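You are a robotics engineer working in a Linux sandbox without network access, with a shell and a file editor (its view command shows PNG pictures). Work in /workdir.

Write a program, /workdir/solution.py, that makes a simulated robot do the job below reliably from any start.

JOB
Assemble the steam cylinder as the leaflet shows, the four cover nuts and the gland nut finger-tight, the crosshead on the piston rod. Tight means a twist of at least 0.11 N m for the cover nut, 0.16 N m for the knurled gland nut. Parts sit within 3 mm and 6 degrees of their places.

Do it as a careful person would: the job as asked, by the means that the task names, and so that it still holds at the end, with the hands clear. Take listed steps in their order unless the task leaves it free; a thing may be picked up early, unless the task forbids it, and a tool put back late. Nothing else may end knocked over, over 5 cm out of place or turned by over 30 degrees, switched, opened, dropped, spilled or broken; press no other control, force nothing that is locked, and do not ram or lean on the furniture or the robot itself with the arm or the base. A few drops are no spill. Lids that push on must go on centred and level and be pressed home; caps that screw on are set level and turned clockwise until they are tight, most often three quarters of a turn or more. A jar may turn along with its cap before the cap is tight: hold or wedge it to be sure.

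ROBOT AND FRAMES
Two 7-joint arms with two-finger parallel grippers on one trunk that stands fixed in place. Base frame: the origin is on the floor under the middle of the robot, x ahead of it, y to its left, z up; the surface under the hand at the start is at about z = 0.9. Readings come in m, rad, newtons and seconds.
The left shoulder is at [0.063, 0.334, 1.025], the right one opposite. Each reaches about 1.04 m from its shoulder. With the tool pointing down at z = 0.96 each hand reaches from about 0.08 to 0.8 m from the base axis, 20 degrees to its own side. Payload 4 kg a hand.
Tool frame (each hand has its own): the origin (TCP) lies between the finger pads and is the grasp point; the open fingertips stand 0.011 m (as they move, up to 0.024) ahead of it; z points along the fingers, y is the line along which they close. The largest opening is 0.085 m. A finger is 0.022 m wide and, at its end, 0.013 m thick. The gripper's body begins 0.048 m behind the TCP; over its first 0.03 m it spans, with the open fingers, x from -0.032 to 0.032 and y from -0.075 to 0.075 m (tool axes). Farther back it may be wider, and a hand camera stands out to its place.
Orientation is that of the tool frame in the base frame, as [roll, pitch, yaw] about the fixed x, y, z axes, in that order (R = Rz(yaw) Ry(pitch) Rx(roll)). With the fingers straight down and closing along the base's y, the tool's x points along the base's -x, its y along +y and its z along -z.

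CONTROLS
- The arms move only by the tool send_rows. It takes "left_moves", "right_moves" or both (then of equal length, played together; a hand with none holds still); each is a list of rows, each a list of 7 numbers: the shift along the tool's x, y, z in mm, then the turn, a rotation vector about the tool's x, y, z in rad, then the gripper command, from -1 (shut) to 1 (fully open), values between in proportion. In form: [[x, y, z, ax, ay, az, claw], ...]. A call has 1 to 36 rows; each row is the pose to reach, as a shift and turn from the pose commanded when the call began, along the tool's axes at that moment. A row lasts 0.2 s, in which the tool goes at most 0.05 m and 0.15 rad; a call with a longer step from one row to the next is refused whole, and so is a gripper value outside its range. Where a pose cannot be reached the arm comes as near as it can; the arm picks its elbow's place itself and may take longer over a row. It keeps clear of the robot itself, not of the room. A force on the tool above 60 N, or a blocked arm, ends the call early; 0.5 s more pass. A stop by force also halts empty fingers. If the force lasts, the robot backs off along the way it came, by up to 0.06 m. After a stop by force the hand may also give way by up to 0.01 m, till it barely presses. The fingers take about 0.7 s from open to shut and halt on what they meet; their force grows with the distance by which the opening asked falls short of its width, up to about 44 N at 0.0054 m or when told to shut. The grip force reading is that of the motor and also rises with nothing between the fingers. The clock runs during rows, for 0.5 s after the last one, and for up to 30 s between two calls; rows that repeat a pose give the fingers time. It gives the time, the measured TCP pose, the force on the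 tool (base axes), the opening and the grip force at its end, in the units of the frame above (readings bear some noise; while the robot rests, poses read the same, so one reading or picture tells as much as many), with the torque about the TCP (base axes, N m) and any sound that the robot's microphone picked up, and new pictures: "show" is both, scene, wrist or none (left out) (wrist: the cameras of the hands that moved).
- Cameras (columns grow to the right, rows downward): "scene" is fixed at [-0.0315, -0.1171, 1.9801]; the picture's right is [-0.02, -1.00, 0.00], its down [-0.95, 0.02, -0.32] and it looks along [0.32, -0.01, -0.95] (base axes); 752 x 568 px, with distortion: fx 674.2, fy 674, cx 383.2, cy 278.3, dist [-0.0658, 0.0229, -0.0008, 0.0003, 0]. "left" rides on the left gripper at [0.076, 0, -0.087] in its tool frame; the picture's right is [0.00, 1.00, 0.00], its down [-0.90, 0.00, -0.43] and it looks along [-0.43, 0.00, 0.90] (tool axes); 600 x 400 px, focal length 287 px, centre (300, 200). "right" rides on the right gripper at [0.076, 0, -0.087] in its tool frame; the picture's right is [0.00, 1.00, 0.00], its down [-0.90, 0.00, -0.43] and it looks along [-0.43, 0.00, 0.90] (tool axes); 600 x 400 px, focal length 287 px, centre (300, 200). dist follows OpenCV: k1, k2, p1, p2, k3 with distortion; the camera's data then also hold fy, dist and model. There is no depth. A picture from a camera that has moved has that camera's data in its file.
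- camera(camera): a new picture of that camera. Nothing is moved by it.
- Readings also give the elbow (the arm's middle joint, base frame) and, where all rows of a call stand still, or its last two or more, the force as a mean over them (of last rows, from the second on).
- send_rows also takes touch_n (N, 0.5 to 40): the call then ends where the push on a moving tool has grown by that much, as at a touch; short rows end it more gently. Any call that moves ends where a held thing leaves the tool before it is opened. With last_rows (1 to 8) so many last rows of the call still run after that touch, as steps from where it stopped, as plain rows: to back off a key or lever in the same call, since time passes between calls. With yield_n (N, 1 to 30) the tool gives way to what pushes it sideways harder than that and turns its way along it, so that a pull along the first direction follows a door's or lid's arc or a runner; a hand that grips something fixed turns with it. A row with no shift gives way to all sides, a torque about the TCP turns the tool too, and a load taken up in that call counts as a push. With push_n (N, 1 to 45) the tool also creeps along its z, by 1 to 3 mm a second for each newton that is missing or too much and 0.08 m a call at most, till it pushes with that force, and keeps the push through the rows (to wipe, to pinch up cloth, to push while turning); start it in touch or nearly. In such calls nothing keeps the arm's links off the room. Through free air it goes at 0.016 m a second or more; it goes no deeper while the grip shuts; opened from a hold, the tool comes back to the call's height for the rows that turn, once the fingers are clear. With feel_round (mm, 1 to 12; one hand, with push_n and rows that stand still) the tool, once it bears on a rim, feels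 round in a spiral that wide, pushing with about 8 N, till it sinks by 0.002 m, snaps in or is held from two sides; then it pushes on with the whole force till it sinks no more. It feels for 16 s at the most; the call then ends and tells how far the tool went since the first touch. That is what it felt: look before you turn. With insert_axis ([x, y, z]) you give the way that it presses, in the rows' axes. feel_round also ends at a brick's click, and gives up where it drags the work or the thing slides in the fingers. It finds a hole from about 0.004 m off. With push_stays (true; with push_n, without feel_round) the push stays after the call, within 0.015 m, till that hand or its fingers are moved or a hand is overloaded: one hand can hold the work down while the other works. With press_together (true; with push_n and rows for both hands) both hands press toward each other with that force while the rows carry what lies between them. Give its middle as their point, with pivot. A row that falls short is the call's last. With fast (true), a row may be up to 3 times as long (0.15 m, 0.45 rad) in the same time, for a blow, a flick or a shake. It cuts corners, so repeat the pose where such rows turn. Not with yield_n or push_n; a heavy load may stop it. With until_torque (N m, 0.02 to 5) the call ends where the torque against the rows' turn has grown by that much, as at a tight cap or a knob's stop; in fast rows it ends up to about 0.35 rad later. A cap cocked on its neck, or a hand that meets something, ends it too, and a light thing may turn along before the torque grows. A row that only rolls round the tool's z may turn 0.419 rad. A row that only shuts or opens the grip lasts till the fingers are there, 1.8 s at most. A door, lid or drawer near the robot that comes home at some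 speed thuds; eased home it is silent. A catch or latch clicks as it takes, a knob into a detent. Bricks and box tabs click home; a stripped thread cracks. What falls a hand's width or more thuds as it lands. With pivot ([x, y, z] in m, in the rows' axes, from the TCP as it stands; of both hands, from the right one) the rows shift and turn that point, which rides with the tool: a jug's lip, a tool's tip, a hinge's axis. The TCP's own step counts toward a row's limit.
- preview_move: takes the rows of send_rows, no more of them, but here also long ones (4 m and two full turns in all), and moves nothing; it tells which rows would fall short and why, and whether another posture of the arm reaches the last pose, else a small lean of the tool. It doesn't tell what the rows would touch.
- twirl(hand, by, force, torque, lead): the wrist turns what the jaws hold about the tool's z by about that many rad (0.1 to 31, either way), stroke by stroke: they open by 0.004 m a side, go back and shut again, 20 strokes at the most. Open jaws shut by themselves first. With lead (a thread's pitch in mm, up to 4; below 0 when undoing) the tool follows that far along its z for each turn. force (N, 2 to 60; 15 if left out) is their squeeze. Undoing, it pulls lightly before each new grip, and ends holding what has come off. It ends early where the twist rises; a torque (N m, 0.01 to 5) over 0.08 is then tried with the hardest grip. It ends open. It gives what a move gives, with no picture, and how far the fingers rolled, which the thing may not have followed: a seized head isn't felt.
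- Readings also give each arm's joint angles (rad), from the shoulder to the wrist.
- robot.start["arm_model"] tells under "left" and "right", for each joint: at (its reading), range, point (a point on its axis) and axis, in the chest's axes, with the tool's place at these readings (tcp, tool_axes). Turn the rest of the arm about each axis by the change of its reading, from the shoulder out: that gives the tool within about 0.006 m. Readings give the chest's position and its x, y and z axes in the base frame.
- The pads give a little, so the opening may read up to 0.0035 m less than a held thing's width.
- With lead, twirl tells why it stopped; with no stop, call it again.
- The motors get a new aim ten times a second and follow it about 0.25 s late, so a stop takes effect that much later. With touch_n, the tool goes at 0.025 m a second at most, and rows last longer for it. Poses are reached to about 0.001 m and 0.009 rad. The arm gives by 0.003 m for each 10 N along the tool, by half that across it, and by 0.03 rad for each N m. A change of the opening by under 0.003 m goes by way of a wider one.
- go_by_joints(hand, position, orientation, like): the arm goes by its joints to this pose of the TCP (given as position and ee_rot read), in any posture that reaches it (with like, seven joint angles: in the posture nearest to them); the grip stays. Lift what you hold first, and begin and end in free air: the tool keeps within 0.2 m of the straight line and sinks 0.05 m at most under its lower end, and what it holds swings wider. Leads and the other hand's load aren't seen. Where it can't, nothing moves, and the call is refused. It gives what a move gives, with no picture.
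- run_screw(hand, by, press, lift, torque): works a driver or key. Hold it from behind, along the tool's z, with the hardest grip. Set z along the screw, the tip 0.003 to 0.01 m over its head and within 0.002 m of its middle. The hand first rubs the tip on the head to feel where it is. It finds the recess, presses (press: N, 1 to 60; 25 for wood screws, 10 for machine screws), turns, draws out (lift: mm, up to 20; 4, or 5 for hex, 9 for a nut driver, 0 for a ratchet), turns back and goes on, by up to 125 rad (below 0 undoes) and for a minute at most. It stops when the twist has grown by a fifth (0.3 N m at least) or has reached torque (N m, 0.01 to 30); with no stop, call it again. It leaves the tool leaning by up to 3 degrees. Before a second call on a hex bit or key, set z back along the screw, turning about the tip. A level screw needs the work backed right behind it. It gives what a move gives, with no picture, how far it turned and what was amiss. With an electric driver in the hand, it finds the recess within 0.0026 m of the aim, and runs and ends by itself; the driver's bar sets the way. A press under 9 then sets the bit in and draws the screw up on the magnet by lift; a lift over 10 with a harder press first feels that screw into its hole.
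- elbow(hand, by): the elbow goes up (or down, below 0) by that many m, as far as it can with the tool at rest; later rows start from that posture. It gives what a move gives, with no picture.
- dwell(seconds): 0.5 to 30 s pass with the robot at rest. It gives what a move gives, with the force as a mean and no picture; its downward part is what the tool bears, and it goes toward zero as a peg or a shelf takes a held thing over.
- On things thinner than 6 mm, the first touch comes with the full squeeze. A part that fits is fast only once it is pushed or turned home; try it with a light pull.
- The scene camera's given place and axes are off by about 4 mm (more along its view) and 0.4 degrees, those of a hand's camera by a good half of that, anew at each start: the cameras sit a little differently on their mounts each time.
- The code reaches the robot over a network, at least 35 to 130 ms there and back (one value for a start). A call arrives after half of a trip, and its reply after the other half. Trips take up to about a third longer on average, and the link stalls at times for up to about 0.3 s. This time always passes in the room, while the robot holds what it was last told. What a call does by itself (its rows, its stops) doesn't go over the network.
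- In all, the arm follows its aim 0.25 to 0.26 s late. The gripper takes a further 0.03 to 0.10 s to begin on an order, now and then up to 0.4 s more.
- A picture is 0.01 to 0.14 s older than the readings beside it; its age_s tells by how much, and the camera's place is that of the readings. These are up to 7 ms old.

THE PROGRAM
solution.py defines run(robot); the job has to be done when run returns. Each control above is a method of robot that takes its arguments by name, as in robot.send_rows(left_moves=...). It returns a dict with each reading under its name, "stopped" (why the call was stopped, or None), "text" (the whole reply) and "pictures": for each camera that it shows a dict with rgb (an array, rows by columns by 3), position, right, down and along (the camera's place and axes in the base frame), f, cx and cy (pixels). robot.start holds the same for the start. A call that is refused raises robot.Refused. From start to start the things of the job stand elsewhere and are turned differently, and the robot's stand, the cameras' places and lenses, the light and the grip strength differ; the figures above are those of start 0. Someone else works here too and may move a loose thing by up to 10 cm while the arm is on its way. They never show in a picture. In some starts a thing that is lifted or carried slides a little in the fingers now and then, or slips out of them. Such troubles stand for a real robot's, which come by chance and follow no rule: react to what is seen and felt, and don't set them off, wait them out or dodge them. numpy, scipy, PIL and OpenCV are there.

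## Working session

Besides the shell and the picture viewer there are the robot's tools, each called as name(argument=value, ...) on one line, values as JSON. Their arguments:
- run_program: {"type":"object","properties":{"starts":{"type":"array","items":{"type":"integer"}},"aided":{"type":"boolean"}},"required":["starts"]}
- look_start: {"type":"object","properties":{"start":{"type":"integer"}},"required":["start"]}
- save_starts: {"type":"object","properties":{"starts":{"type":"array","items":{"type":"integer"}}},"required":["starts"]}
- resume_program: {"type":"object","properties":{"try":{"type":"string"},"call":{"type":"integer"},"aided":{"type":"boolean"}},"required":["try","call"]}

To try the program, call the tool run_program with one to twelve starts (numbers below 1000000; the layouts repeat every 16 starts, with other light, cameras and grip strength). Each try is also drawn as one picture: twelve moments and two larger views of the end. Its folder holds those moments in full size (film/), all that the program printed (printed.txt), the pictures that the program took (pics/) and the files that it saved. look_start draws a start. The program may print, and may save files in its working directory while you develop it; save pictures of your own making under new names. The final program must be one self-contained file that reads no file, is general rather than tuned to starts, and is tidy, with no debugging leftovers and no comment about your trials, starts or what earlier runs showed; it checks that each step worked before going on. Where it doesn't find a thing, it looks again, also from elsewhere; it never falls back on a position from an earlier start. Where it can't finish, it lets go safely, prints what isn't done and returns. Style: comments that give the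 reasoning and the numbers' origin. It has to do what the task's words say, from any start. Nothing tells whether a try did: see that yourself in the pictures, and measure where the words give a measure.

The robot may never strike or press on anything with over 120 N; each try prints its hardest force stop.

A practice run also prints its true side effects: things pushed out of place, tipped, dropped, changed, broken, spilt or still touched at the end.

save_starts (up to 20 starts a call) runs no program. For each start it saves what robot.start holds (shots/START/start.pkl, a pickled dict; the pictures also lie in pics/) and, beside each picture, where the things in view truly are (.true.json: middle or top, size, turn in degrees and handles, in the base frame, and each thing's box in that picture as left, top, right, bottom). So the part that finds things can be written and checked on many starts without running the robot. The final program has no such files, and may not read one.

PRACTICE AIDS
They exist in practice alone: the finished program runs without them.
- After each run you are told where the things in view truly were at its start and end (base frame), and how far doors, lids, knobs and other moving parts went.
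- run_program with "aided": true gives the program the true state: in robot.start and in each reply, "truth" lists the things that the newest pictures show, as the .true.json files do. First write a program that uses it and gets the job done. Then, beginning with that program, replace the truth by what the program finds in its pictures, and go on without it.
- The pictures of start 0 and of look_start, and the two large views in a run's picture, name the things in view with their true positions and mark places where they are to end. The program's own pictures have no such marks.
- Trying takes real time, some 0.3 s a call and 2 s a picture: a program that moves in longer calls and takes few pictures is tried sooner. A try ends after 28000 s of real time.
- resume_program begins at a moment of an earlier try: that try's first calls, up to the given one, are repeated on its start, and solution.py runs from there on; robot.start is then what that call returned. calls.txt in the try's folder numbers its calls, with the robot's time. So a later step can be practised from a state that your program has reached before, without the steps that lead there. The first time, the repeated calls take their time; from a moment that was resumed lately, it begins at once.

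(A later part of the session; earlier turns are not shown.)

```bash
cd /workdir; cat src/f_station.py
```

```text
# ------------------------------------------------------------- finding and moving loose parts

# Large parts come first: once they are known, their holes cannot be taken for rings.
PARTS = {GASKET: 1, COVER: 1, PISTON: 1, GLAND: 1, CROSSHEAD: 1, RING: 2, BUSH: 1, NUT: 4}
# Between them these views show all sides of the cylinder and the bench to both sides of it.
# Each is aimed at x, y from the cylinder, facing an azimuth, at a slant (degrees), from a distance.
TOURS = {"left": [(-0.08, -0.08, 0, 25, 0.32), (-0.05, 0.22, 45, 25, 0.32), (0.12, 0.25, 90, 5, 0.3),
                  (0, 0, 90, 25, 0.32), (0.03, 0, 180, 25, 0.32), (0.14, -0.02, 250, 15, 0.32),
                  (0, 0, 270, 35, 0.33), (-0.1, -0.15, 290, 25, 0.3)],
         "right": [(-0.1, -0.25, 0, 25, 0.3), (-0.1, -0.48, -45, 25, 0.3), (-0.1, -0.42, -90, 5, 0.3),
                   (-0.1, -0.4, 180, 15, 0.3), (-0.1, -0.3, 90, 35, 0.32)]}
BENCH_FRONT = -0.188    # the bench's edge, from the cylinder
WORK_AREA = np.array([0.03, -0.07, 0]), (0.23, 0.55)    # its middle, from the cylinder, and half its size
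# Leeways, as for refine. One view hardly tells height, so that stays with what the part rests on.
PROPPED = np.array([5 * MM, 5 * MM, 0.2 * MM, 0.05, 0.05, 0.2])
# In the tool's axes. The pads fix a held part's turn about x. As it is gripped, its depth between
# the fingers is known from what it rests on; what slides later on goes along the fingers.
GRIPPED = np.array([2 * MM, 1 * MM, 0.2 * MM, 0.005, 0.01, 0.05])
HELD = np.array([0.3 * MM, 1 * MM, 3 * MM, 0.005, 0.03, 0.05])


class Station:
    """What is known of the bench, and the means to take parts from it and to set them down."""

    def __init__(self, robot):
        self.bench = Bench()
        self.left, self.right = self.arms = [Arm(robot, side, self.bench) for side in ("left", "right")]
        self.cylinder = self.leaflet = None
        self.fitted = []            # the parts that are on the cylinder
        self.tries = 0              # how often the present step has failed
        self.chance = np.random.default_rng(0)

    def loose(self, shape=None):
        return [thing for thing in self.bench.things
                if thing.shape in PARTS and thing not in self.fitted and shape in (None, thing.shape)]

    def missing(self, shape):
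        return PARTS[shape] - sum(thing.shape is shape for thing in self.bench.things)

    def use(self, arm):
        """Only one arm is over the bench at a time."""
        (self.right if arm is self.left else self.left).park()
        return arm

    def go(self, arm, goal):
        if not arm.travel(goal):
            raise Trouble(f"there is no clear way for the {arm.side} arm")

    # ---- looking

    def survey(self):
        """Find the fixtures, calibrate both cameras and find the parts."""
        self.find_fixtures()
        views, shift = [], -0.02 * (self.tries % 3)
        for arm in self.arms:
            own = self.tour(arm, shift)
            if not calibrate(own, self.bench):
                own += self.tour(arm, shift + 0.04)
                if not calibrate(own, self.bench):
                    raise Trouble(f"the {arm.side} camera's views of the bench do not agree")
            # The hand that does the fitting is the one to measure the cylinder.
            if arm is self.left:
                self.measure(self.cylinder, own)
            views += own
        self.measure(self.leaflet, views)
        # The board is of the same wood as the bench, so that only some of its edges show.
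        find(BOARD, 1, self.place(-0.1, -0.24), (0.1, 0.1), views, self.bench, least=0.3)
        self.take_stock(views, self.place(*WORK_AREA[0]), WORK_AREA[1])

    def place(self, x, y, z=0.0):
        return carried(self.cylinder.frame, np.array([x, y, z]))

    def measure(self, fixture, views):
        """Take a fixture's pose anew, now that the cameras are calibrated: the first look is good to 6 mm."""
        self.bench.things.remove(fixture)
        fits = [refine(Thing(fixture.shape, shifted(fixture.frame, shift)), views, self.bench, RESTING, 4 * MM)
                for shift in lattice(*[spread(6 * MM, 6 * MM)] * 2, 0)]
        seen = refine(max(fits, key=lambda seen: seen.score), views, self.bench, RESTING)
        self.bench.things.append(fixture)
        self.note("measure", seen, fixture)
        if seen.score < LIKELY:
            raise Trouble(f"the {fixture.shape.name} does not look as it should")
        fixture.frame = seen.frame

    def find_fixtures(self):
        """Look from high up, where nothing can be hit, till cylinder and leaflet are seen.
        The cameras are not yet calibrated, which lowers the scores."""
        self.bench.things, views = [], []
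        for arm in self.arms[::-1]:
            arm.lens.error = np.eye(4)
            arm.unfold()
        for x, y, yaw, least in ((0.27, 0.25, 0.15, 0.44), (0.3, 0.2, 0.7, 0.41),
                                 (0.36, 0.3, 0.3, 0.38), (0.27, 0.3, 1.2, 0.34)):
            for arm in self.arms:
                arm.travel(pose((x, arm.sign * y, HIGH), turn(arm.sign * yaw * Z) @ FINGERS_DOWN))
                views.append(arm.look())
            cylinder = find(CYLINDER, 1, np.array([0.45, 0.1, 0]), (0.2, 0.3), views, self.bench, least)
            if cylinder:
                # The leaflet stands to its right. Its long edges would also fit one column of its print
                # farther along, 0.1 m, so the search is widened only when it has failed.
                self.cylinder, half = cylinder[0], 0.04 * (1 + self.tries // 2)
                leaflet = find(LEAFLET, 1, self.place(0.1, -0.36), (half, half), views, self.bench, least)
                if leaflet:
                    self.leaflet = leaflet[0]
                    self.bench.things += [Thing(shape, self.cylinder.frame) for shape in BYSTANDERS]
                    return
            self.bench.things = []
        raise Trouble("the cylinder and its leaflet are not to be seen")

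    def tour(self, arm, shift=0.0):
        """Pictures of this arm's side of the bench; a `shift` gives other viewpoints."""
        self.use(arm)
        views = [arm.look_at(self.place(x + shift, y + shift), azimuth * DEG + 10 * shift, distance, slant * DEG)
                 for x, y, azimuth, slant, distance in TOURS[arm.side]]
        return [view for view in views if view]

    def take_stock(self, views, middle, half):
        """Within `half` (x, y) of a place, check the known parts and look for all that are missing."""
        def inside(thing, margin=0.0):
            return (np.abs(thing.middle - middle)[:2] < np.add(half, margin)).all()

        for part in filter(inside, self.loose()):
            seen = refine(part, views, self.bench, RESTING if is_upright(part) else LEANING)
            if seen.shown > 0.8 and seen.score < max(part.score - 0.15, FAINT):
                self.bench.things.remove(part)
            elif seen.score > CERTAIN:
                part.shape = by_colour(part, views, self.bench)
        tower = self.cylinder if inside(self.cylinder, 0.05) else None
        for shape in PARTS:
            count = self.missing(shape) + (self.missing(BUSH) if shape is RING else 0)
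            if count > 0 and shape is not BUSH:
                for part in find(shape, count, middle, half, views, self.bench, tower=tower):
                    under = shifted(pose(part.frame[:3, 3]), -STAND.height * Z)
                    if (shape is GASKET and abs(under[2, 3] - self.bench.height) < 2 * MM
                            and all(thing.shape is not STAND for thing in self.bench.things)):
                        self.bench.things.append(Thing(STAND, under))

    def look_round(self, place):
        """Find anew what lies near a place: a part may be moved by 0.1 m, or roll as far."""
        arm = self.use(self.left if place[1] > -0.1 else self.right)
        doubted = [part for part in self.loose() if length(part.middle - place) < 0.005]
        place = place * (1, 1, 0) + self.bench.height * Z
        views = [arm.look_at(place, azimuth, 0.33, 20 * DEG) for azimuth in np.arange(4) * np.pi / 2]
        for part in doubted:
            self.bench.things.remove(part)
        self.take_stock([view for view in views if view], place, (0.14, 0.14))

    def look_everywhere(self, shift=0.0):
        views = self.tour(self.left, shift) + self.tour(self.right, shift)
        self.take_stock(views, self.place(*WORK_AREA[0]), np.add(WORK_AREA[1], abs(shift)))

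    def locate(self, shape):
        """The loose part of this kind that lies nearest to the cylinder; those in doubt come last."""
        for shift in (0.0, 0.04, -0.04):
            if not self.loose(shape):
                print(f"looking over the whole bench for a {shape.name}")
                self.look_everywhere(shift)
        if not self.loose(shape):
            raise Hopeless(f"no {shape.name} is to be seen")
        return min(self.loose(shape), key=lambda part: (part.score < CLEAR,
                                                        length(part.middle - self.cylinder.middle)))

    def sight(self, arm, part):
        """Look at a part that the hand is over and note where it is. Gives how far it has moved."""
        views, before = [arm.look()], Thing(part.shape, part.frame)
        seen = refine(part, views, self.bench, RESTING if is_upright(part) else PROPPED)
        # The flange may come between camera and fingertips; so near the lens, 1 mm of it hides much.
        body, spare = carried(part.frame, part.shape.skin[::5]), 4 * DEG * (seen.score < CLEAR)
        if self.bench.hides(body, views[0].eye, [part], spare).mean() > 0.4:
            return 0.0
        if seen.score < CERTAIN and is_upright(part):
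            self.bench.things.remove(part)
            places = part.frame[:3, 3] + lattice(spread(0.015, 1.5 * MM), spread(0.015, 1.5 * MM), 0)
            other = fit(part.shape, upright(part.shape, min(10 * DEG, 6 * MM / part.shape.reach)),
                        places, views, self.bench, RESTING)
            self.bench.things.append(part)
            seen = other if other.score > seen.score + 0.05 else seen
        if seen.score < (FAINT if length(seen.middle - part.middle) < 2 * MM else LIKELY):
            self.bench.blanks.append(part.middle)
            raise Trouble(f"the {part.shape.name} is not where it was", part.middle)
        part.frame, part.score = seen.frame, seen.score
        part.shape = by_colour(part, views, self.bench)
        if part.shape is not before.shape:
            return np.inf
        if not part.shape.period:   # a round part has no turn of its own
            part.frame = pointed(pose(seen.frame[:3, 3], before.frame[:3, :3]), seen.frame[:3, 2])
        return length(carried(part.frame, part.shape.skin) - carried(before.frame, part.shape.skin)).max()

    def sight_held(self, arm, leeway):
        """See how the part sits in the hand that is to fit it. False if it does not show, or is tipped."""
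        arm.check_hold()
        view, shape, options = arm.look(), arm.held.shape, []
        for shift in np.array([0, 3, -3, 6, -6])[:, None] * MM * np.eye(3)[leeway[:3].argmax()]:
            options.append(refine(Thing(shape, view.tool @ shifted(arm.held.frame, shift)), [view],
                                  self.bench, leeway, axes=view.tool[:3, :3]))
        seen = max(options, key=lambda seen: seen.score)
        self.note("grip", seen, view)
        held = np.linalg.inv(view.tool) @ seen.frame
        if seen.score < FAINT or np.pi - lean_of(held) > 7 * DEG:
            return False
        # The turn of a small part is known better from the pads on its faces than from a picture.
        # So is its lean, unless a large part has plainly swung between the pads.
        turned = held if shape in (GASKET, COVER) else arm.held.frame
        swung = shape.reach > 0.05 and np.pi - lean_of(held) > 1.5 * DEG
        arm.held = Thing(shape, pointed(pose(held[:3, 3], turned[:3, :3]), held[:3, 2] if swung else -Z))
        return True

    def note(self, *what):
        pass

    # ---- handling

    def take(self, part, grasp):
        """Take the part and lift it. False if it turns out to lie so differently that the grasp
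        has to be planned anew."""
        arm, pinch = self.use(grasp.arm), grasp.pinch
        grip = np.linalg.inv(part.frame) @ grasp.tool       # the grasp follows the part as it is seen
        arm.opening = pinch.opening
        self.go(arm, backed(grasp.tool, HOVER))
        if self.sight(arm, part) > 4 * MM:
            return False
        try:
            if not arm.line(backed(part.frame @ grip, 0.014), step=5 * MM, touch_n=6):
                raise Trouble(f"the hand met something on its way to the {part.shape.name}", part.middle)
            if self.sight(arm, part) > 4 * MM:
                return False
            tool = part.frame @ grip
            arm.line(backed(tool, 0.012))
            arm.poked = part.shape.reach < 0.02
            # Heights read up to 1.5 mm wrong, so go 2 mm deeper unless the fingertips touch.
            if arm.touch(tool[:3, 2] * 0.014, 4):
                if within(tool, arm.tool[:3, 3])[2] < -3 * MM:
                    raise Trouble(f"the fingers could not get round the {part.shape.name}", part.middle)
                arm.line(backed(arm.aim, 1.2 * MM))
            arm.grip(0.0)
            # The pads give by up to 3.5 mm; a nut may be held across its flats or its corners.
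            if not -3.5 * MM < arm.width - pinch.width < (2 * MM if grasp.square else 5 * MM):
                width = arm.width
                self.bench.blanks += [part.middle] * (width < 5 * MM)
                arm.grip(pinch.opening)
                raise Trouble(f"the fingers shut to {width / MM:.0f} mm on the {part.shape.name}", part.middle)
            # Closing has centred the part between the pads; along them it stays where it was.
            off = within(arm.tool, carried(tool, 0.02 * Z)) - 0.02 * Z
            arm.held = Thing(part.shape, shifted(np.linalg.inv(grip), off * (1, 0, 1)))
            arm.pinch, arm.held_width, arm.source, arm.poked = pinch, arm.width, part, False
            self.bench.things.remove(part)
            if grasp.square:
                self.sight_held(arm, GRIPPED)
        except Trouble:
            self.bench.mishaps.append(grasp.tool)
            raise
        finally:
            if arm.held and part.middle[2] > self.bench.height + 0.08:      # it may hang on a stud or the rod
                arm.shift(0.06 * Z, step=5 * MM, touch_n=20)
            else:
                arm.withdraw(HOVER - max(0, -within(part.frame @ grip, arm.aim[:3, 3])[2]))
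        arm.check_hold()
        return True

    def spots(self, arm, shape):
        """Clear places on the bench for a part that this arm brings, the best first."""
        if shape is GASKET:                     # from the flat bench it could not be picked up again
            yield from (thing.frame[:3, 3] + STAND.height * Z for thing in self.bench.things if thing.shape is STAND)
        elif shape.reach > 0.05 and is_upright(arm.source) and arm.source.frame[2, 3] < self.bench.height + 0.02:
            yield arm.source.frame[:3, 3]       # a large part is best put back where it was
        cell = 5 * MM
        xs, ys = np.arange(BENCH_FRONT, 0.2, cell), np.arange(-0.55, 0.35, cell)
        places = self.place(0, 0) + lattice(xs, ys, 0)
        free = (self.bench.distance(places + 2.5 * MM * Z) > 2 * MM).reshape(len(xs), len(ys))
        free[0] = False
        room = cv2.distanceTransform(free.astype(np.uint8), cv2.DIST_L2, 5).ravel() * cell
        edge = places[:, 0] - places[0, 0]
        # Room round it counts most; then a short way, the left hand's own side, and being far
        # enough from the bench's edge for a dropped part to stay on it.
        worth = (np.minimum(room, shape.reach + 0.04) - 0.04 * length(places - arm.tool[:3, 3])
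                 - 0.1 * np.maximum(0.05 - places[:, 1], 0) - (places[:, 1] < -CROSSING) / 10 + 0.2 * np.minimum(edge, 0.1))
        # Close to the cylinder the hand has no room, and behind it on the right the leaflet is in the way.
        x, y, _ = (places - self.cylinder.middle).T
        worth[(room < shape.half[0] + cell) | (edge < 0.045) | (np.hypot(x, y) < 0.135) | ((x > 0) & (y < 0.1))
              | (arm.sign * places[:, 1] < -CROSSING)] = -1
        while worth.max() > -1:
            place = places[worth.argmax()]
            worth[length(places - place) < 0.025] = -1
            yield place

    def laid(self, arm, place, yaw, righting):
        """The tool pose that puts the held part on a place. If `righting`, that is upright, or so near
        to it that the part rights itself or at least comes off its head; otherwise it is as it lay."""
        held = arm.held
        tool = spun(yaw) @ np.linalg.inv(held.frame)
        short = np.pi - lean_of(tool) - (STEEPEST - DEG)
        if not righting or (short > held.shape.rights and lean_of(arm.source.frame) < 110 * DEG):
            tool = spun(yaw) @ arm.source.frame @ np.linalg.inv(held.frame)
        elif short > 0:
            tool = pointed(tool, unit(tool[:3, 2] * (1, 1, 0)) * np.sin(STEEPEST - DEG) - Z * np.cos(STEEPEST - DEG))
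        points = np.vstack([hand_points(arm.pinch.opening, arm.held_width)[:, :3],
                            carried(held.frame, held.shape.skin)])
        return shifted(tool, place - np.r_[carried(tool, held.middle)[:2], carried(tool, points)[:, 2].min()])

    def placings(self, arm):
        """Tool poses at which to let go of the held part, each with the part as it will then lie. First come
        those after which the left hand can take it well, then any that right it, and last its old place."""
        held, cloud = arm.held, hand_points(arm.pinch.opening, arm.held_width)
        places = list(itertools.islice(self.spots(arm, held.shape), 60))
        for (righting, choosy), place in itertools.product(((True, True), (True, False), (False, False)), places):
            tools = np.array([self.laid(arm, place, yaw, righting) for yaw in np.arange(24) * 15 * DEG])
            tools = tools[workable(arm, tools) & workable(arm, tools + pose(0.025 * Z) - pose())]
            for tool in sorted(tools, key=lambda tool: abs(arm.roll_of(tool) - arm.roll_of(arm.aim))):
                part = landed(Thing(held.shape, tool @ held.frame), place[2])
                if (side_room(shifted(tool, 2 * MM * Z), cloud, self.bench, []) < 2 * MM
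                        or self.bench.distance(carried(part.frame, held.shape.skin) + 4 * MM * Z).min() < 2 * MM):
                    continue
                regrasp = choosy and best_grasp([self.left], part, self.bench, only_square=is_upright(part))
                if not choosy or (regrasp and regrasp.stands and (regrasp.cost < 3 or not is_upright(part))):
                    yield tool, part
        yield arm.source.frame @ np.linalg.inv(held.frame), arm.source

    def set_down(self, arm):
        """Put the held part on the bench and draw the hand back."""
        for tool, part in self.placings(arm):
            if arm.travel(shifted(tool, 0.025 * Z)):
                arm.check_hold()
                arm.touch(-0.033 * Z, 3 + 60 * part.shape.reach)
                arm.check_hold()
                arm.release()
                self.bench.things.append(part)
                arm.withdraw(HOVER)
                return part
        raise Hopeless(f"there is no free place to set the {arm.held.shape.name} down")

    def wipe(self, arm):
        """A nut or ring may wedge, out of the camera's sight, on a fingertip that has been in its hole.
        The tips then touch the bench some 9 mm early, and a firm rub or two takes it off. Gives where they rubbed."""
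        arm.poked, rubbed, way = False, [], 0.02 * X
        for place in itertools.islice(self.spots(arm, RING), 60):
            tool = arm.with_roll(pose(place + (fingertip(arm.width) + 2 * MM) * Z, FINGERS_DOWN),
                                 np.clip(arm.roll_of(arm.aim), -2.5, 2.5))
            if (len(rubbed) < 4 and all(length(place - other) > 0.05 for other in rubbed)
                    and all(side_room(end, arm.cloud(), self.bench, []) > 2 * MM
                            for end in (tool, shifted(tool, way)))
                    and arm.travel(backed(tool, 0.018))):
                arm.touch(-0.026 * Z, 3)
                wedged = arm.tool[2, 3] > tool[2, 3] + MM
                self.note("wipe", arm.tool[2, 3] - tool[2, 3])
                if wedged:
                    arm.rub(way, 20)
                    rubbed.append(place)
                arm.withdraw(HOVER)
                if not wedged:
                    break
        return rubbed

    def drag(self, part):
        """Press lightly on a part that lies too close to something, and draw it into the open.
        False if there is no way to."""
        for arm, tool, way in drags(self.arms, part, self.bench, self.chance):
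            self.use(arm).opening = 0.0
            if arm.travel(backed(tool, HOVER)):
                self.note("drag", part, arm, tool, way)
                if arm.line(backed(tool, 0.012), step=5 * MM, touch_n=6):
                    arm.settle(backed(tool, 0.008))
                    if arm.touch(tool[:3, 2] * 0.024, 3):
                        arm.rub(way, 5)
                        part.frame, arm.poked = shifted(part.frame, way), True
                arm.withdraw(HOVER)
                self.recover(part.middle)
                return True
        return False

    def shift_out(self, part):
        """Bring a part that cannot be taken squarely to a better place, or at least nearer to that.
        A small part is dragged rather than taken by a poor grasp, the more so once tries have failed."""
        grasp = best_grasp(self.arms, part, self.bench)
        poor = grasp is None or (grasp.cost > (18 if self.tries < 2 else 12) and part.shape.reach < 0.02)
        if poor and self.drag(part):
            return
        if grasp is None:
            raise Trouble(f"the {part.shape.name} lies where the fingers cannot get at it", part.middle)
        if self.take(part, grasp):
            self.set_down(grasp.arm)

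    def fetch(self, shape):
        """End with a part of this kind held squarely in the left hand."""
        for _ in range(8):
            part = self.locate(shape)
            grasp = best_grasp([self.left], part, self.bench, only_square=True)
            if grasp is None or grasp.cost > 7.5:
                self.shift_out(part)
            elif self.take(part, grasp):
                return
        raise Trouble(f"the {shape.name} would not come to lie where it can be taken", part.middle)

    def recover(self, place):
        """Empty the hands, and look again where things may have changed: round a place, if one is given."""
        places = [] if place is None else [place]
        for arm in self.arms:
            if arm.held and arm.holds():
                self.set_down(arm)
            elif arm.held:
                arm.release()
                places = [arm.tool[:3, 3]]
            elif arm.poked:
                places += self.wipe(arm)[-1:]
        for place in places:
            self.look_round(place)
```

```bash
cd /workdir; cat src/g_job.py
```

```text
# ------------------------------------------------------------------------------------ the job

# Heights above the bench, measured on the cylinder and by assembling it (m).
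FLANGE, STUD_TOP, BORE_BOTTOM, ROD_TOP = 0.100, 0.127, 0.022, 0.167
COVER_SEAT, COVER_TOP, BOX_TOP = 0.098, 0.113, 0.143
NUT_START, GLAND_START, GLAND_SEAT, CROSSHEAD_SEAT = 0.122, 0.139, 0.133, 0.151
PITCH = 1.5 * MM


class Assembly(Station):
    """The steps of the leaflet. Each finds its part in the left hand and leaves the hand clear."""

    def seat(self, height, at=np.zeros(3), yaw=0.0):
        return self.cylinder.frame @ pose(at + height * Z, turn(yaw * Z))

    def bring(self, seats, gate):
        """Carry the held part to 15 mm above the height at which it first meets something, over the
        handiest of some equally good seats. Gives that seat."""
        arm = self.left

        def tools(seat):
            tool = seat @ np.linalg.inv(arm.held.frame)
            return [shifted(tool, (self.place(0, 0, gate + 0.015) - seat[:3, 3]) * Z), tool]

        for seat in sorted(seats, key=lambda seat: abs(arm.roll_of(tools(seat)[0]) - arm.roll_of(arm.aim))):
            try:
                if arm.reaches(tools(seat)).all() and arm.travel(tools(seat)[0]):
                    if not self.sight_held(arm, HELD):
                        raise Trouble(f"the {arm.held.shape.name} has shifted or tipped in the fingers")
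                    return seat
            except Trouble:
                # Lost right above its seat, it may well have fallen into place, as the next check will show.
                if arm.holds() or length((arm.tool - tools(seat)[0])[:2, 3]) > 0.012:
                    raise
                return seat
        raise Trouble(f"there is no clear way to the cylinder with the {arm.held.shape.name}")

    def slide_on(self, seat, gates, force, slack=6 * MM):
        """Lower the held part till its underside is at the seat. `gates` are the heights at which it
        may catch on an edge: just above each the hand is set right, and on one it feels round. It counts
        as down within `slack`, or in the end within a third of the last gate: it may slide in the fingers."""
        arm, name = self.left, self.left.held.shape.name

        def gap():
            return carried(arm.tool, arm.held.frame[:3, 3])[2] - seat[2, 3]

        def tool(above, yaw=0.0):
            return shifted(seat, above * Z) @ spun(yaw) @ np.linalg.inv(arm.held.frame)

        heights = [self.place(0, 0, gate)[2] - seat[2, 3] for gate in gates]
        try:
            arm.check_hold()
            arm.line(tool(heights[0] + 4 * MM), step=5 * MM, touch_n=force)
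            for gate, after in zip(heights, heights[1:] + [-6 * MM]):
                for yaw in np.array([0, 0, 1.2, -1.2]) * DEG:
                    arm.settle(tool(gate + 4 * MM, yaw), arm.held.frame[:3, 3])
                    depth = gap() - after - 4 * MM
                    if arm.touch(-depth * Z, force) and gap() > max(after + 5 * MM, slack):
                        arm.check_hold()
                        arm.feel_round(force + 2)
                        arm.touch(-max(gap() - after - 4 * MM, MM) * Z, force)
                    arm.check_hold()
                    self.note("slide", gate, gap())
                    if gap() < max(after + 6 * MM, slack):
                        break
                if gap() > max(after + 6 * MM, slack, gate / 3):
                    raise Trouble(f"the {name} sticks {gap() / MM:.0f} mm above its place")
        except Trouble:
            if arm.holds():         # else it may well have fallen into place, as the next check will show
                arm.withdraw(heights[0] + 0.015 - gap())
                raise

    def let_go(self, seat, rise):
        """Open, count the part as fitted, and lift the hand clear."""
        part = Thing(self.left.held.shape, seat)
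        self.left.release()
        self.bench.things.append(part)
        self.fitted.append(part)
        self.left.withdraw(rise)
        return part

    def not_fitted(self, part, why):
        """Count a part as lost again; gives the trouble to be raised."""
        self.fitted.remove(part)
        self.bench.things.remove(part)
        return Trouble(f"the {part.shape.name} {why}", part.middle)

    def confirm(self, part):
        """Pictures from two or more sides must show the part within 2 mm and 4 degrees of its seat."""
        views, bearing = [], np.arctan2(*(self.cylinder.middle - part.middle)[1::-1])
        for swing in (-0.8, 0.8, 2.4, -2.4):
            view = self.left.look_at(part.middle, bearing + swing, 0.22, 35 * DEG)
            views += [view] if view else []
            if len(views) >= 2:
                seen = refine(part, views, self.bench, LEANING)
                self.note("seated", seen, part)
                askew = turn_between(part.frame, seen.frame)[:3 if part.shape.period else 2]
                if (seen.score > FAINT and length(seen.middle - part.middle) < 2 * MM and length(askew) < 4 * DEG
                        and (part.shape is not GASKET or is_reddish(part, views, self.bench))):
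                    return
        raise self.not_fitted(part, "does not sit in its place")

    def fit_gasket(self):
        seat = self.bring([self.seat(FLANGE, yaw=quarter * np.pi / 2) for quarter in range(4)], STUD_TOP)
        # The fingertips reach below the gasket and must stop short of the flange, so it drops the rest.
        below = fingertip(self.left.width) - self.left.held.frame[2, 3]
        self.slide_on(shifted(seat, (max(below, 0) + 4 * MM) * Z), [STUD_TOP], 3)
        self.confirm(self.let_go(seat, 0.04))

    def fit_piston(self):
        seat = self.bring([self.seat(BORE_BOTTOM, yaw=yaw) for yaw in np.arange(8) * np.pi / 4], STUD_TOP)
        self.slide_on(seat, [FLANGE], 8, slack=0.012)
        self.confirm(self.let_go(seat, HOVER))
        self.bench.headroom = self.bench.height + CROSSHEAD.height + 0.015

    def fit_cover(self):
        seat = self.bring([self.seat(COVER_SEAT, yaw=quarter * np.pi / 2) for quarter in range(4)], ROD_TOP)
        self.slide_on(seat, [ROD_TOP, STUD_TOP - 3 * MM], 8, slack=2.5 * MM)
        self.confirm(self.let_go(seat, 0.06))

    def tighten(self, torque):
        """Turn the nut between the open fingers on by small steps, till it resists with `torque`.
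        False if it still runs freely, or if the pads ride over its corners first."""
        arm = self.left
        idle = arm.twist(4)
        arm.grip(0.0)
        for step in range(14):
            arm.roll(3 * DEG)
            twist = arm.twist(1) - idle
            self.note("tight", step, idle, twist)
            if twist > torque and arm.twist(5) - idle > torque:
                return True
            if step > 5 and twist < torque / 4:
                break
        return False

    def screw(self, nut, start, sweep, torque):
        """Run the nut down in strokes of `sweep` from the tool pose `start`, tighten it, and lift
        the hand clear. Gives how far it has gone down its thread."""
        arm, width, turned = self.left, self.left.pinch.width, 0.0
        # If it fell from the fingers on the way down, it may lie under them.
        if length((start - arm.aim)[:3, 3]) > 8 * MM and not arm.line(start, step=2 * MM, touch_n=5):
            arm.withdraw(0.06)
            raise self.not_fitted(nut, "has missed its thread")
        arm.settle(start)
        for stroke in range(int(10 * 2 * np.pi / sweep)):   # the longest thread has six turns
            # A light grip for the first turn, which lets the nut find its thread.
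            arm.grip(width - 2.5 * MM if turned < 2 * np.pi else 0.0)
            if not width - 1.5 * MM < arm.width < width + 3.5 * MM:
                break
            # A stop takes effect late, and the hand then swings back: this only finds the seat.
            free = arm.roll(sweep, PITCH * sweep / (2 * np.pi), until_torque=0.15)
            self.note("stroke", stroke, free)
            angle = arm.roll_of(arm.aim) - arm.roll_of(start)
            turned += angle
            arm.grip(width + 8 * MM)
            if not free:
                arm.unwind(start @ spun(angle % (60 * DEG)))        # back by whole faces of a hexagon
                tight = self.tighten(torque)
                arm.grip(width + 8 * MM)
                if tight:
                    nut.frame = pose(nut.frame[:3, 3], arm.aim[:3, :3] @ FINGERS_DOWN @ turn(np.pi / 2 * Z))
                    arm.withdraw(0.06)
                    return PITCH * turned / (2 * np.pi)
            arm.unwind(start)
        arm.grip(width + 8 * MM)
        arm.withdraw(0.06)
        raise self.not_fitted(nut, "has not taken to its thread")

    def fit_nut(self):
        """The nuts go on crosswise. The knuckles would meet the piston rod if the fingers closed
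        toward it, so each stroke runs from 60 degrees before the tangent to 60 degrees past it."""
        arm = self.left
        stud = STUDS[[0, 2, 1, 3][sum(part.shape is NUT for part in self.fitted)]] * MM
        bearing, sweep = np.arctan2(stud[1], stud[0]), 120 * DEG
        starts = [self.seat(COVER_TOP + 3 * MM + fingertip(0.017), stud, bearing + side + sweep / 2)
                  @ pose(rotation=FINGERS_DOWN) for side in (0, np.pi)]
        start = min(starts, key=lambda start: abs(arm.roll_of(start @ spun(sweep / 2))))
        seat = pose(self.place(*stud[:2], NUT_START), start[:3, :3] @ arm.held.frame[:3, :3])
        self.slide_on(self.bring([seat], STUD_TOP), [STUD_TOP], 3, slack=2.5 * MM)
        nut = self.let_go(shifted(seat, (COVER_TOP - NUT_START) * Z), 0.0)
        if self.screw(nut, start, sweep, 0.19) < NUT_START - COVER_TOP - PITCH:
            self.confirm(nut)

    def fit_packing(self):
        """A bush or ring is taken down the rod to the stuffing box, let fall in, and pressed flush."""
        arm = self.left
        seat = self.bring([self.seat(BOX_TOP, yaw=yaw) for yaw in np.arange(8) * np.pi / 4], ROD_TOP)
        self.slide_on(seat, [ROD_TOP], 3)
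        dropped = not arm.holds()
        part = self.let_go(shifted(seat, -0.01 * Z), 0.012)
        if dropped:                 # it has gone down the rod, unless it is to be found elsewhere
            self.bench.things.remove(part)
            known = self.loose()
            for search in (lambda: self.look_round(part.middle), self.look_everywhere):
                search()
                if not self.missing(part.shape) and any(
                        new not in known and new.score > CLEAR for new in self.loose(part.shape)):
                    self.fitted.remove(part)
                    raise Trouble(f"the {part.shape.name} has fallen beside the rod")
            self.bench.things.append(part)
        else:
            self.press_packing()

    def press_packing(self):
        """Press on its face till the fingertips rest on the stuffing box. If it has caught on the
        rim, let it and the rod come free, and press again from other sides."""
        arm = self.left
        above = self.seat(BOX_TOP + 0.012 + fingertip(0.017)) @ pose(rotation=FINGERS_DOWN)
        for force in (8, 8, 14, 20, 25):
            arm.grip(0.017)         # just round the rod
            arm.touch(-0.018 * Z, force)
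            proud = arm.tool[2, 3] - fingertip(arm.width) - self.place(0, 0, BOX_TOP)[2]
            self.note("proud", proud)
            if proud < 3 * MM:
                return arm.withdraw(0.045)
            arm.grip(0.033)
            arm.withdraw(0.012 - proud)
            roll = arm.roll_of(arm.aim)
            arm.settle(arm.with_roll(above, roll - np.copysign(60 * DEG, roll)))
        arm.withdraw(0.045)
        raise Hopeless(f"the packing stands {proud / MM:.0f} mm out of the stuffing box")

    def fit_gland(self):
        arm, sweep = self.left, 280 * DEG
        start = arm.with_roll(self.seat(GLAND_START - 2 * MM + fingertip(0.045)) @ pose(rotation=FINGERS_DOWN),
                              -sweep / 2)
        seat = pose(self.place(0, 0, GLAND_START), start[:3, :3] @ arm.held.frame[:3, :3])
        self.slide_on(self.bring([seat], ROD_TOP), [ROD_TOP - 0.01], 4)
        gland = self.let_go(shifted(seat, (GLAND_SEAT - GLAND_START) * Z), 0.0)
        self.screw(gland, start, sweep, 0.26)
        self.confirm(gland)

    def fit_crosshead(self):
        """The leaflet shows it with its pin hole toward the cylinder's port face."""
        seat = self.bring([self.seat(CROSSHEAD_SEAT, yaw=yaw) for yaw in (np.pi / 2, -np.pi / 2)], ROD_TOP)
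        self.slide_on(seat, [ROD_TOP], 6)
        if self.left.holds():
            self.left.touch(-5 * MM * Z, 12)
        self.confirm(self.let_go(seat, 0.05))

    def clear_surroundings(self):
        """Once the cover is on, the hand no longer fits beside the cylinder: move such parts first."""
        covered = Bench()
        for _ in range(12):
            covered.things = self.bench.things + [Thing(COVER, self.seat(COVER_SEAT))]
            for part in sorted(self.loose(), key=lambda part: -length(part.middle - self.cylinder.middle)):
                if part.shape is not COVER and length((part.middle - self.cylinder.middle)[:2]) < 0.16:
                    grasp = best_grasp([self.left], part, covered, only_square=True)
                    if grasp is None or grasp.cost > 5:
                        self.shift_out(part)
                        break
            else:
                return

    def attempt(self, shape, step):
        """Fetch the part, if any, and do the step; what goes wrong is cleared up and tried again."""
        trouble = None
        for self.tries in range(8):
            try:
                if trouble:
                    self.recover(trouble.place)
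                if shape:
                    self.fetch(shape)
                return step()
            except Trouble as new:
                trouble = new
                print(f"trying again: {trouble}")
        raise Hopeless(str(trouble))

    def finish(self):
        """Set down what is held and take both hands away."""
        for arm in self.arms:
            try:
                if arm.held and arm.holds():
                    self.set_down(arm)
                arm.park()
            except Exception as fault:
                print(f"while clearing away: {fault}")


def run(robot):
    job = Assembly(robot)
    steps = ([("finding the things", None, job.survey),
              ("gasket", GASKET, job.fit_gasket), ("piston", PISTON, job.fit_piston),
              ("room round the cylinder", None, job.clear_surroundings), ("back cover", COVER, job.fit_cover)]
             + [(f"cover nut {number}", NUT, job.fit_nut) for number in (1, 2, 3, 4)]
             + [("neck bush", BUSH, job.fit_packing)]
             + [(f"packing ring {number}", RING, job.fit_packing) for number in (1, 2)]
             + [("gland nut", GLAND, job.fit_gland), ("crosshead", CROSSHEAD, job.fit_crosshead)])
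    try:
        while steps:
            job.attempt(*steps[0][1:])
            print(f"done: {steps.pop(0)[0]}")
    except Exception as fault:      # whatever it is, the hands are to be emptied and taken away
        print(f"giving up: {fault}. Not done: {', '.join(step[0] for step in steps)}")
    job.finish()
```

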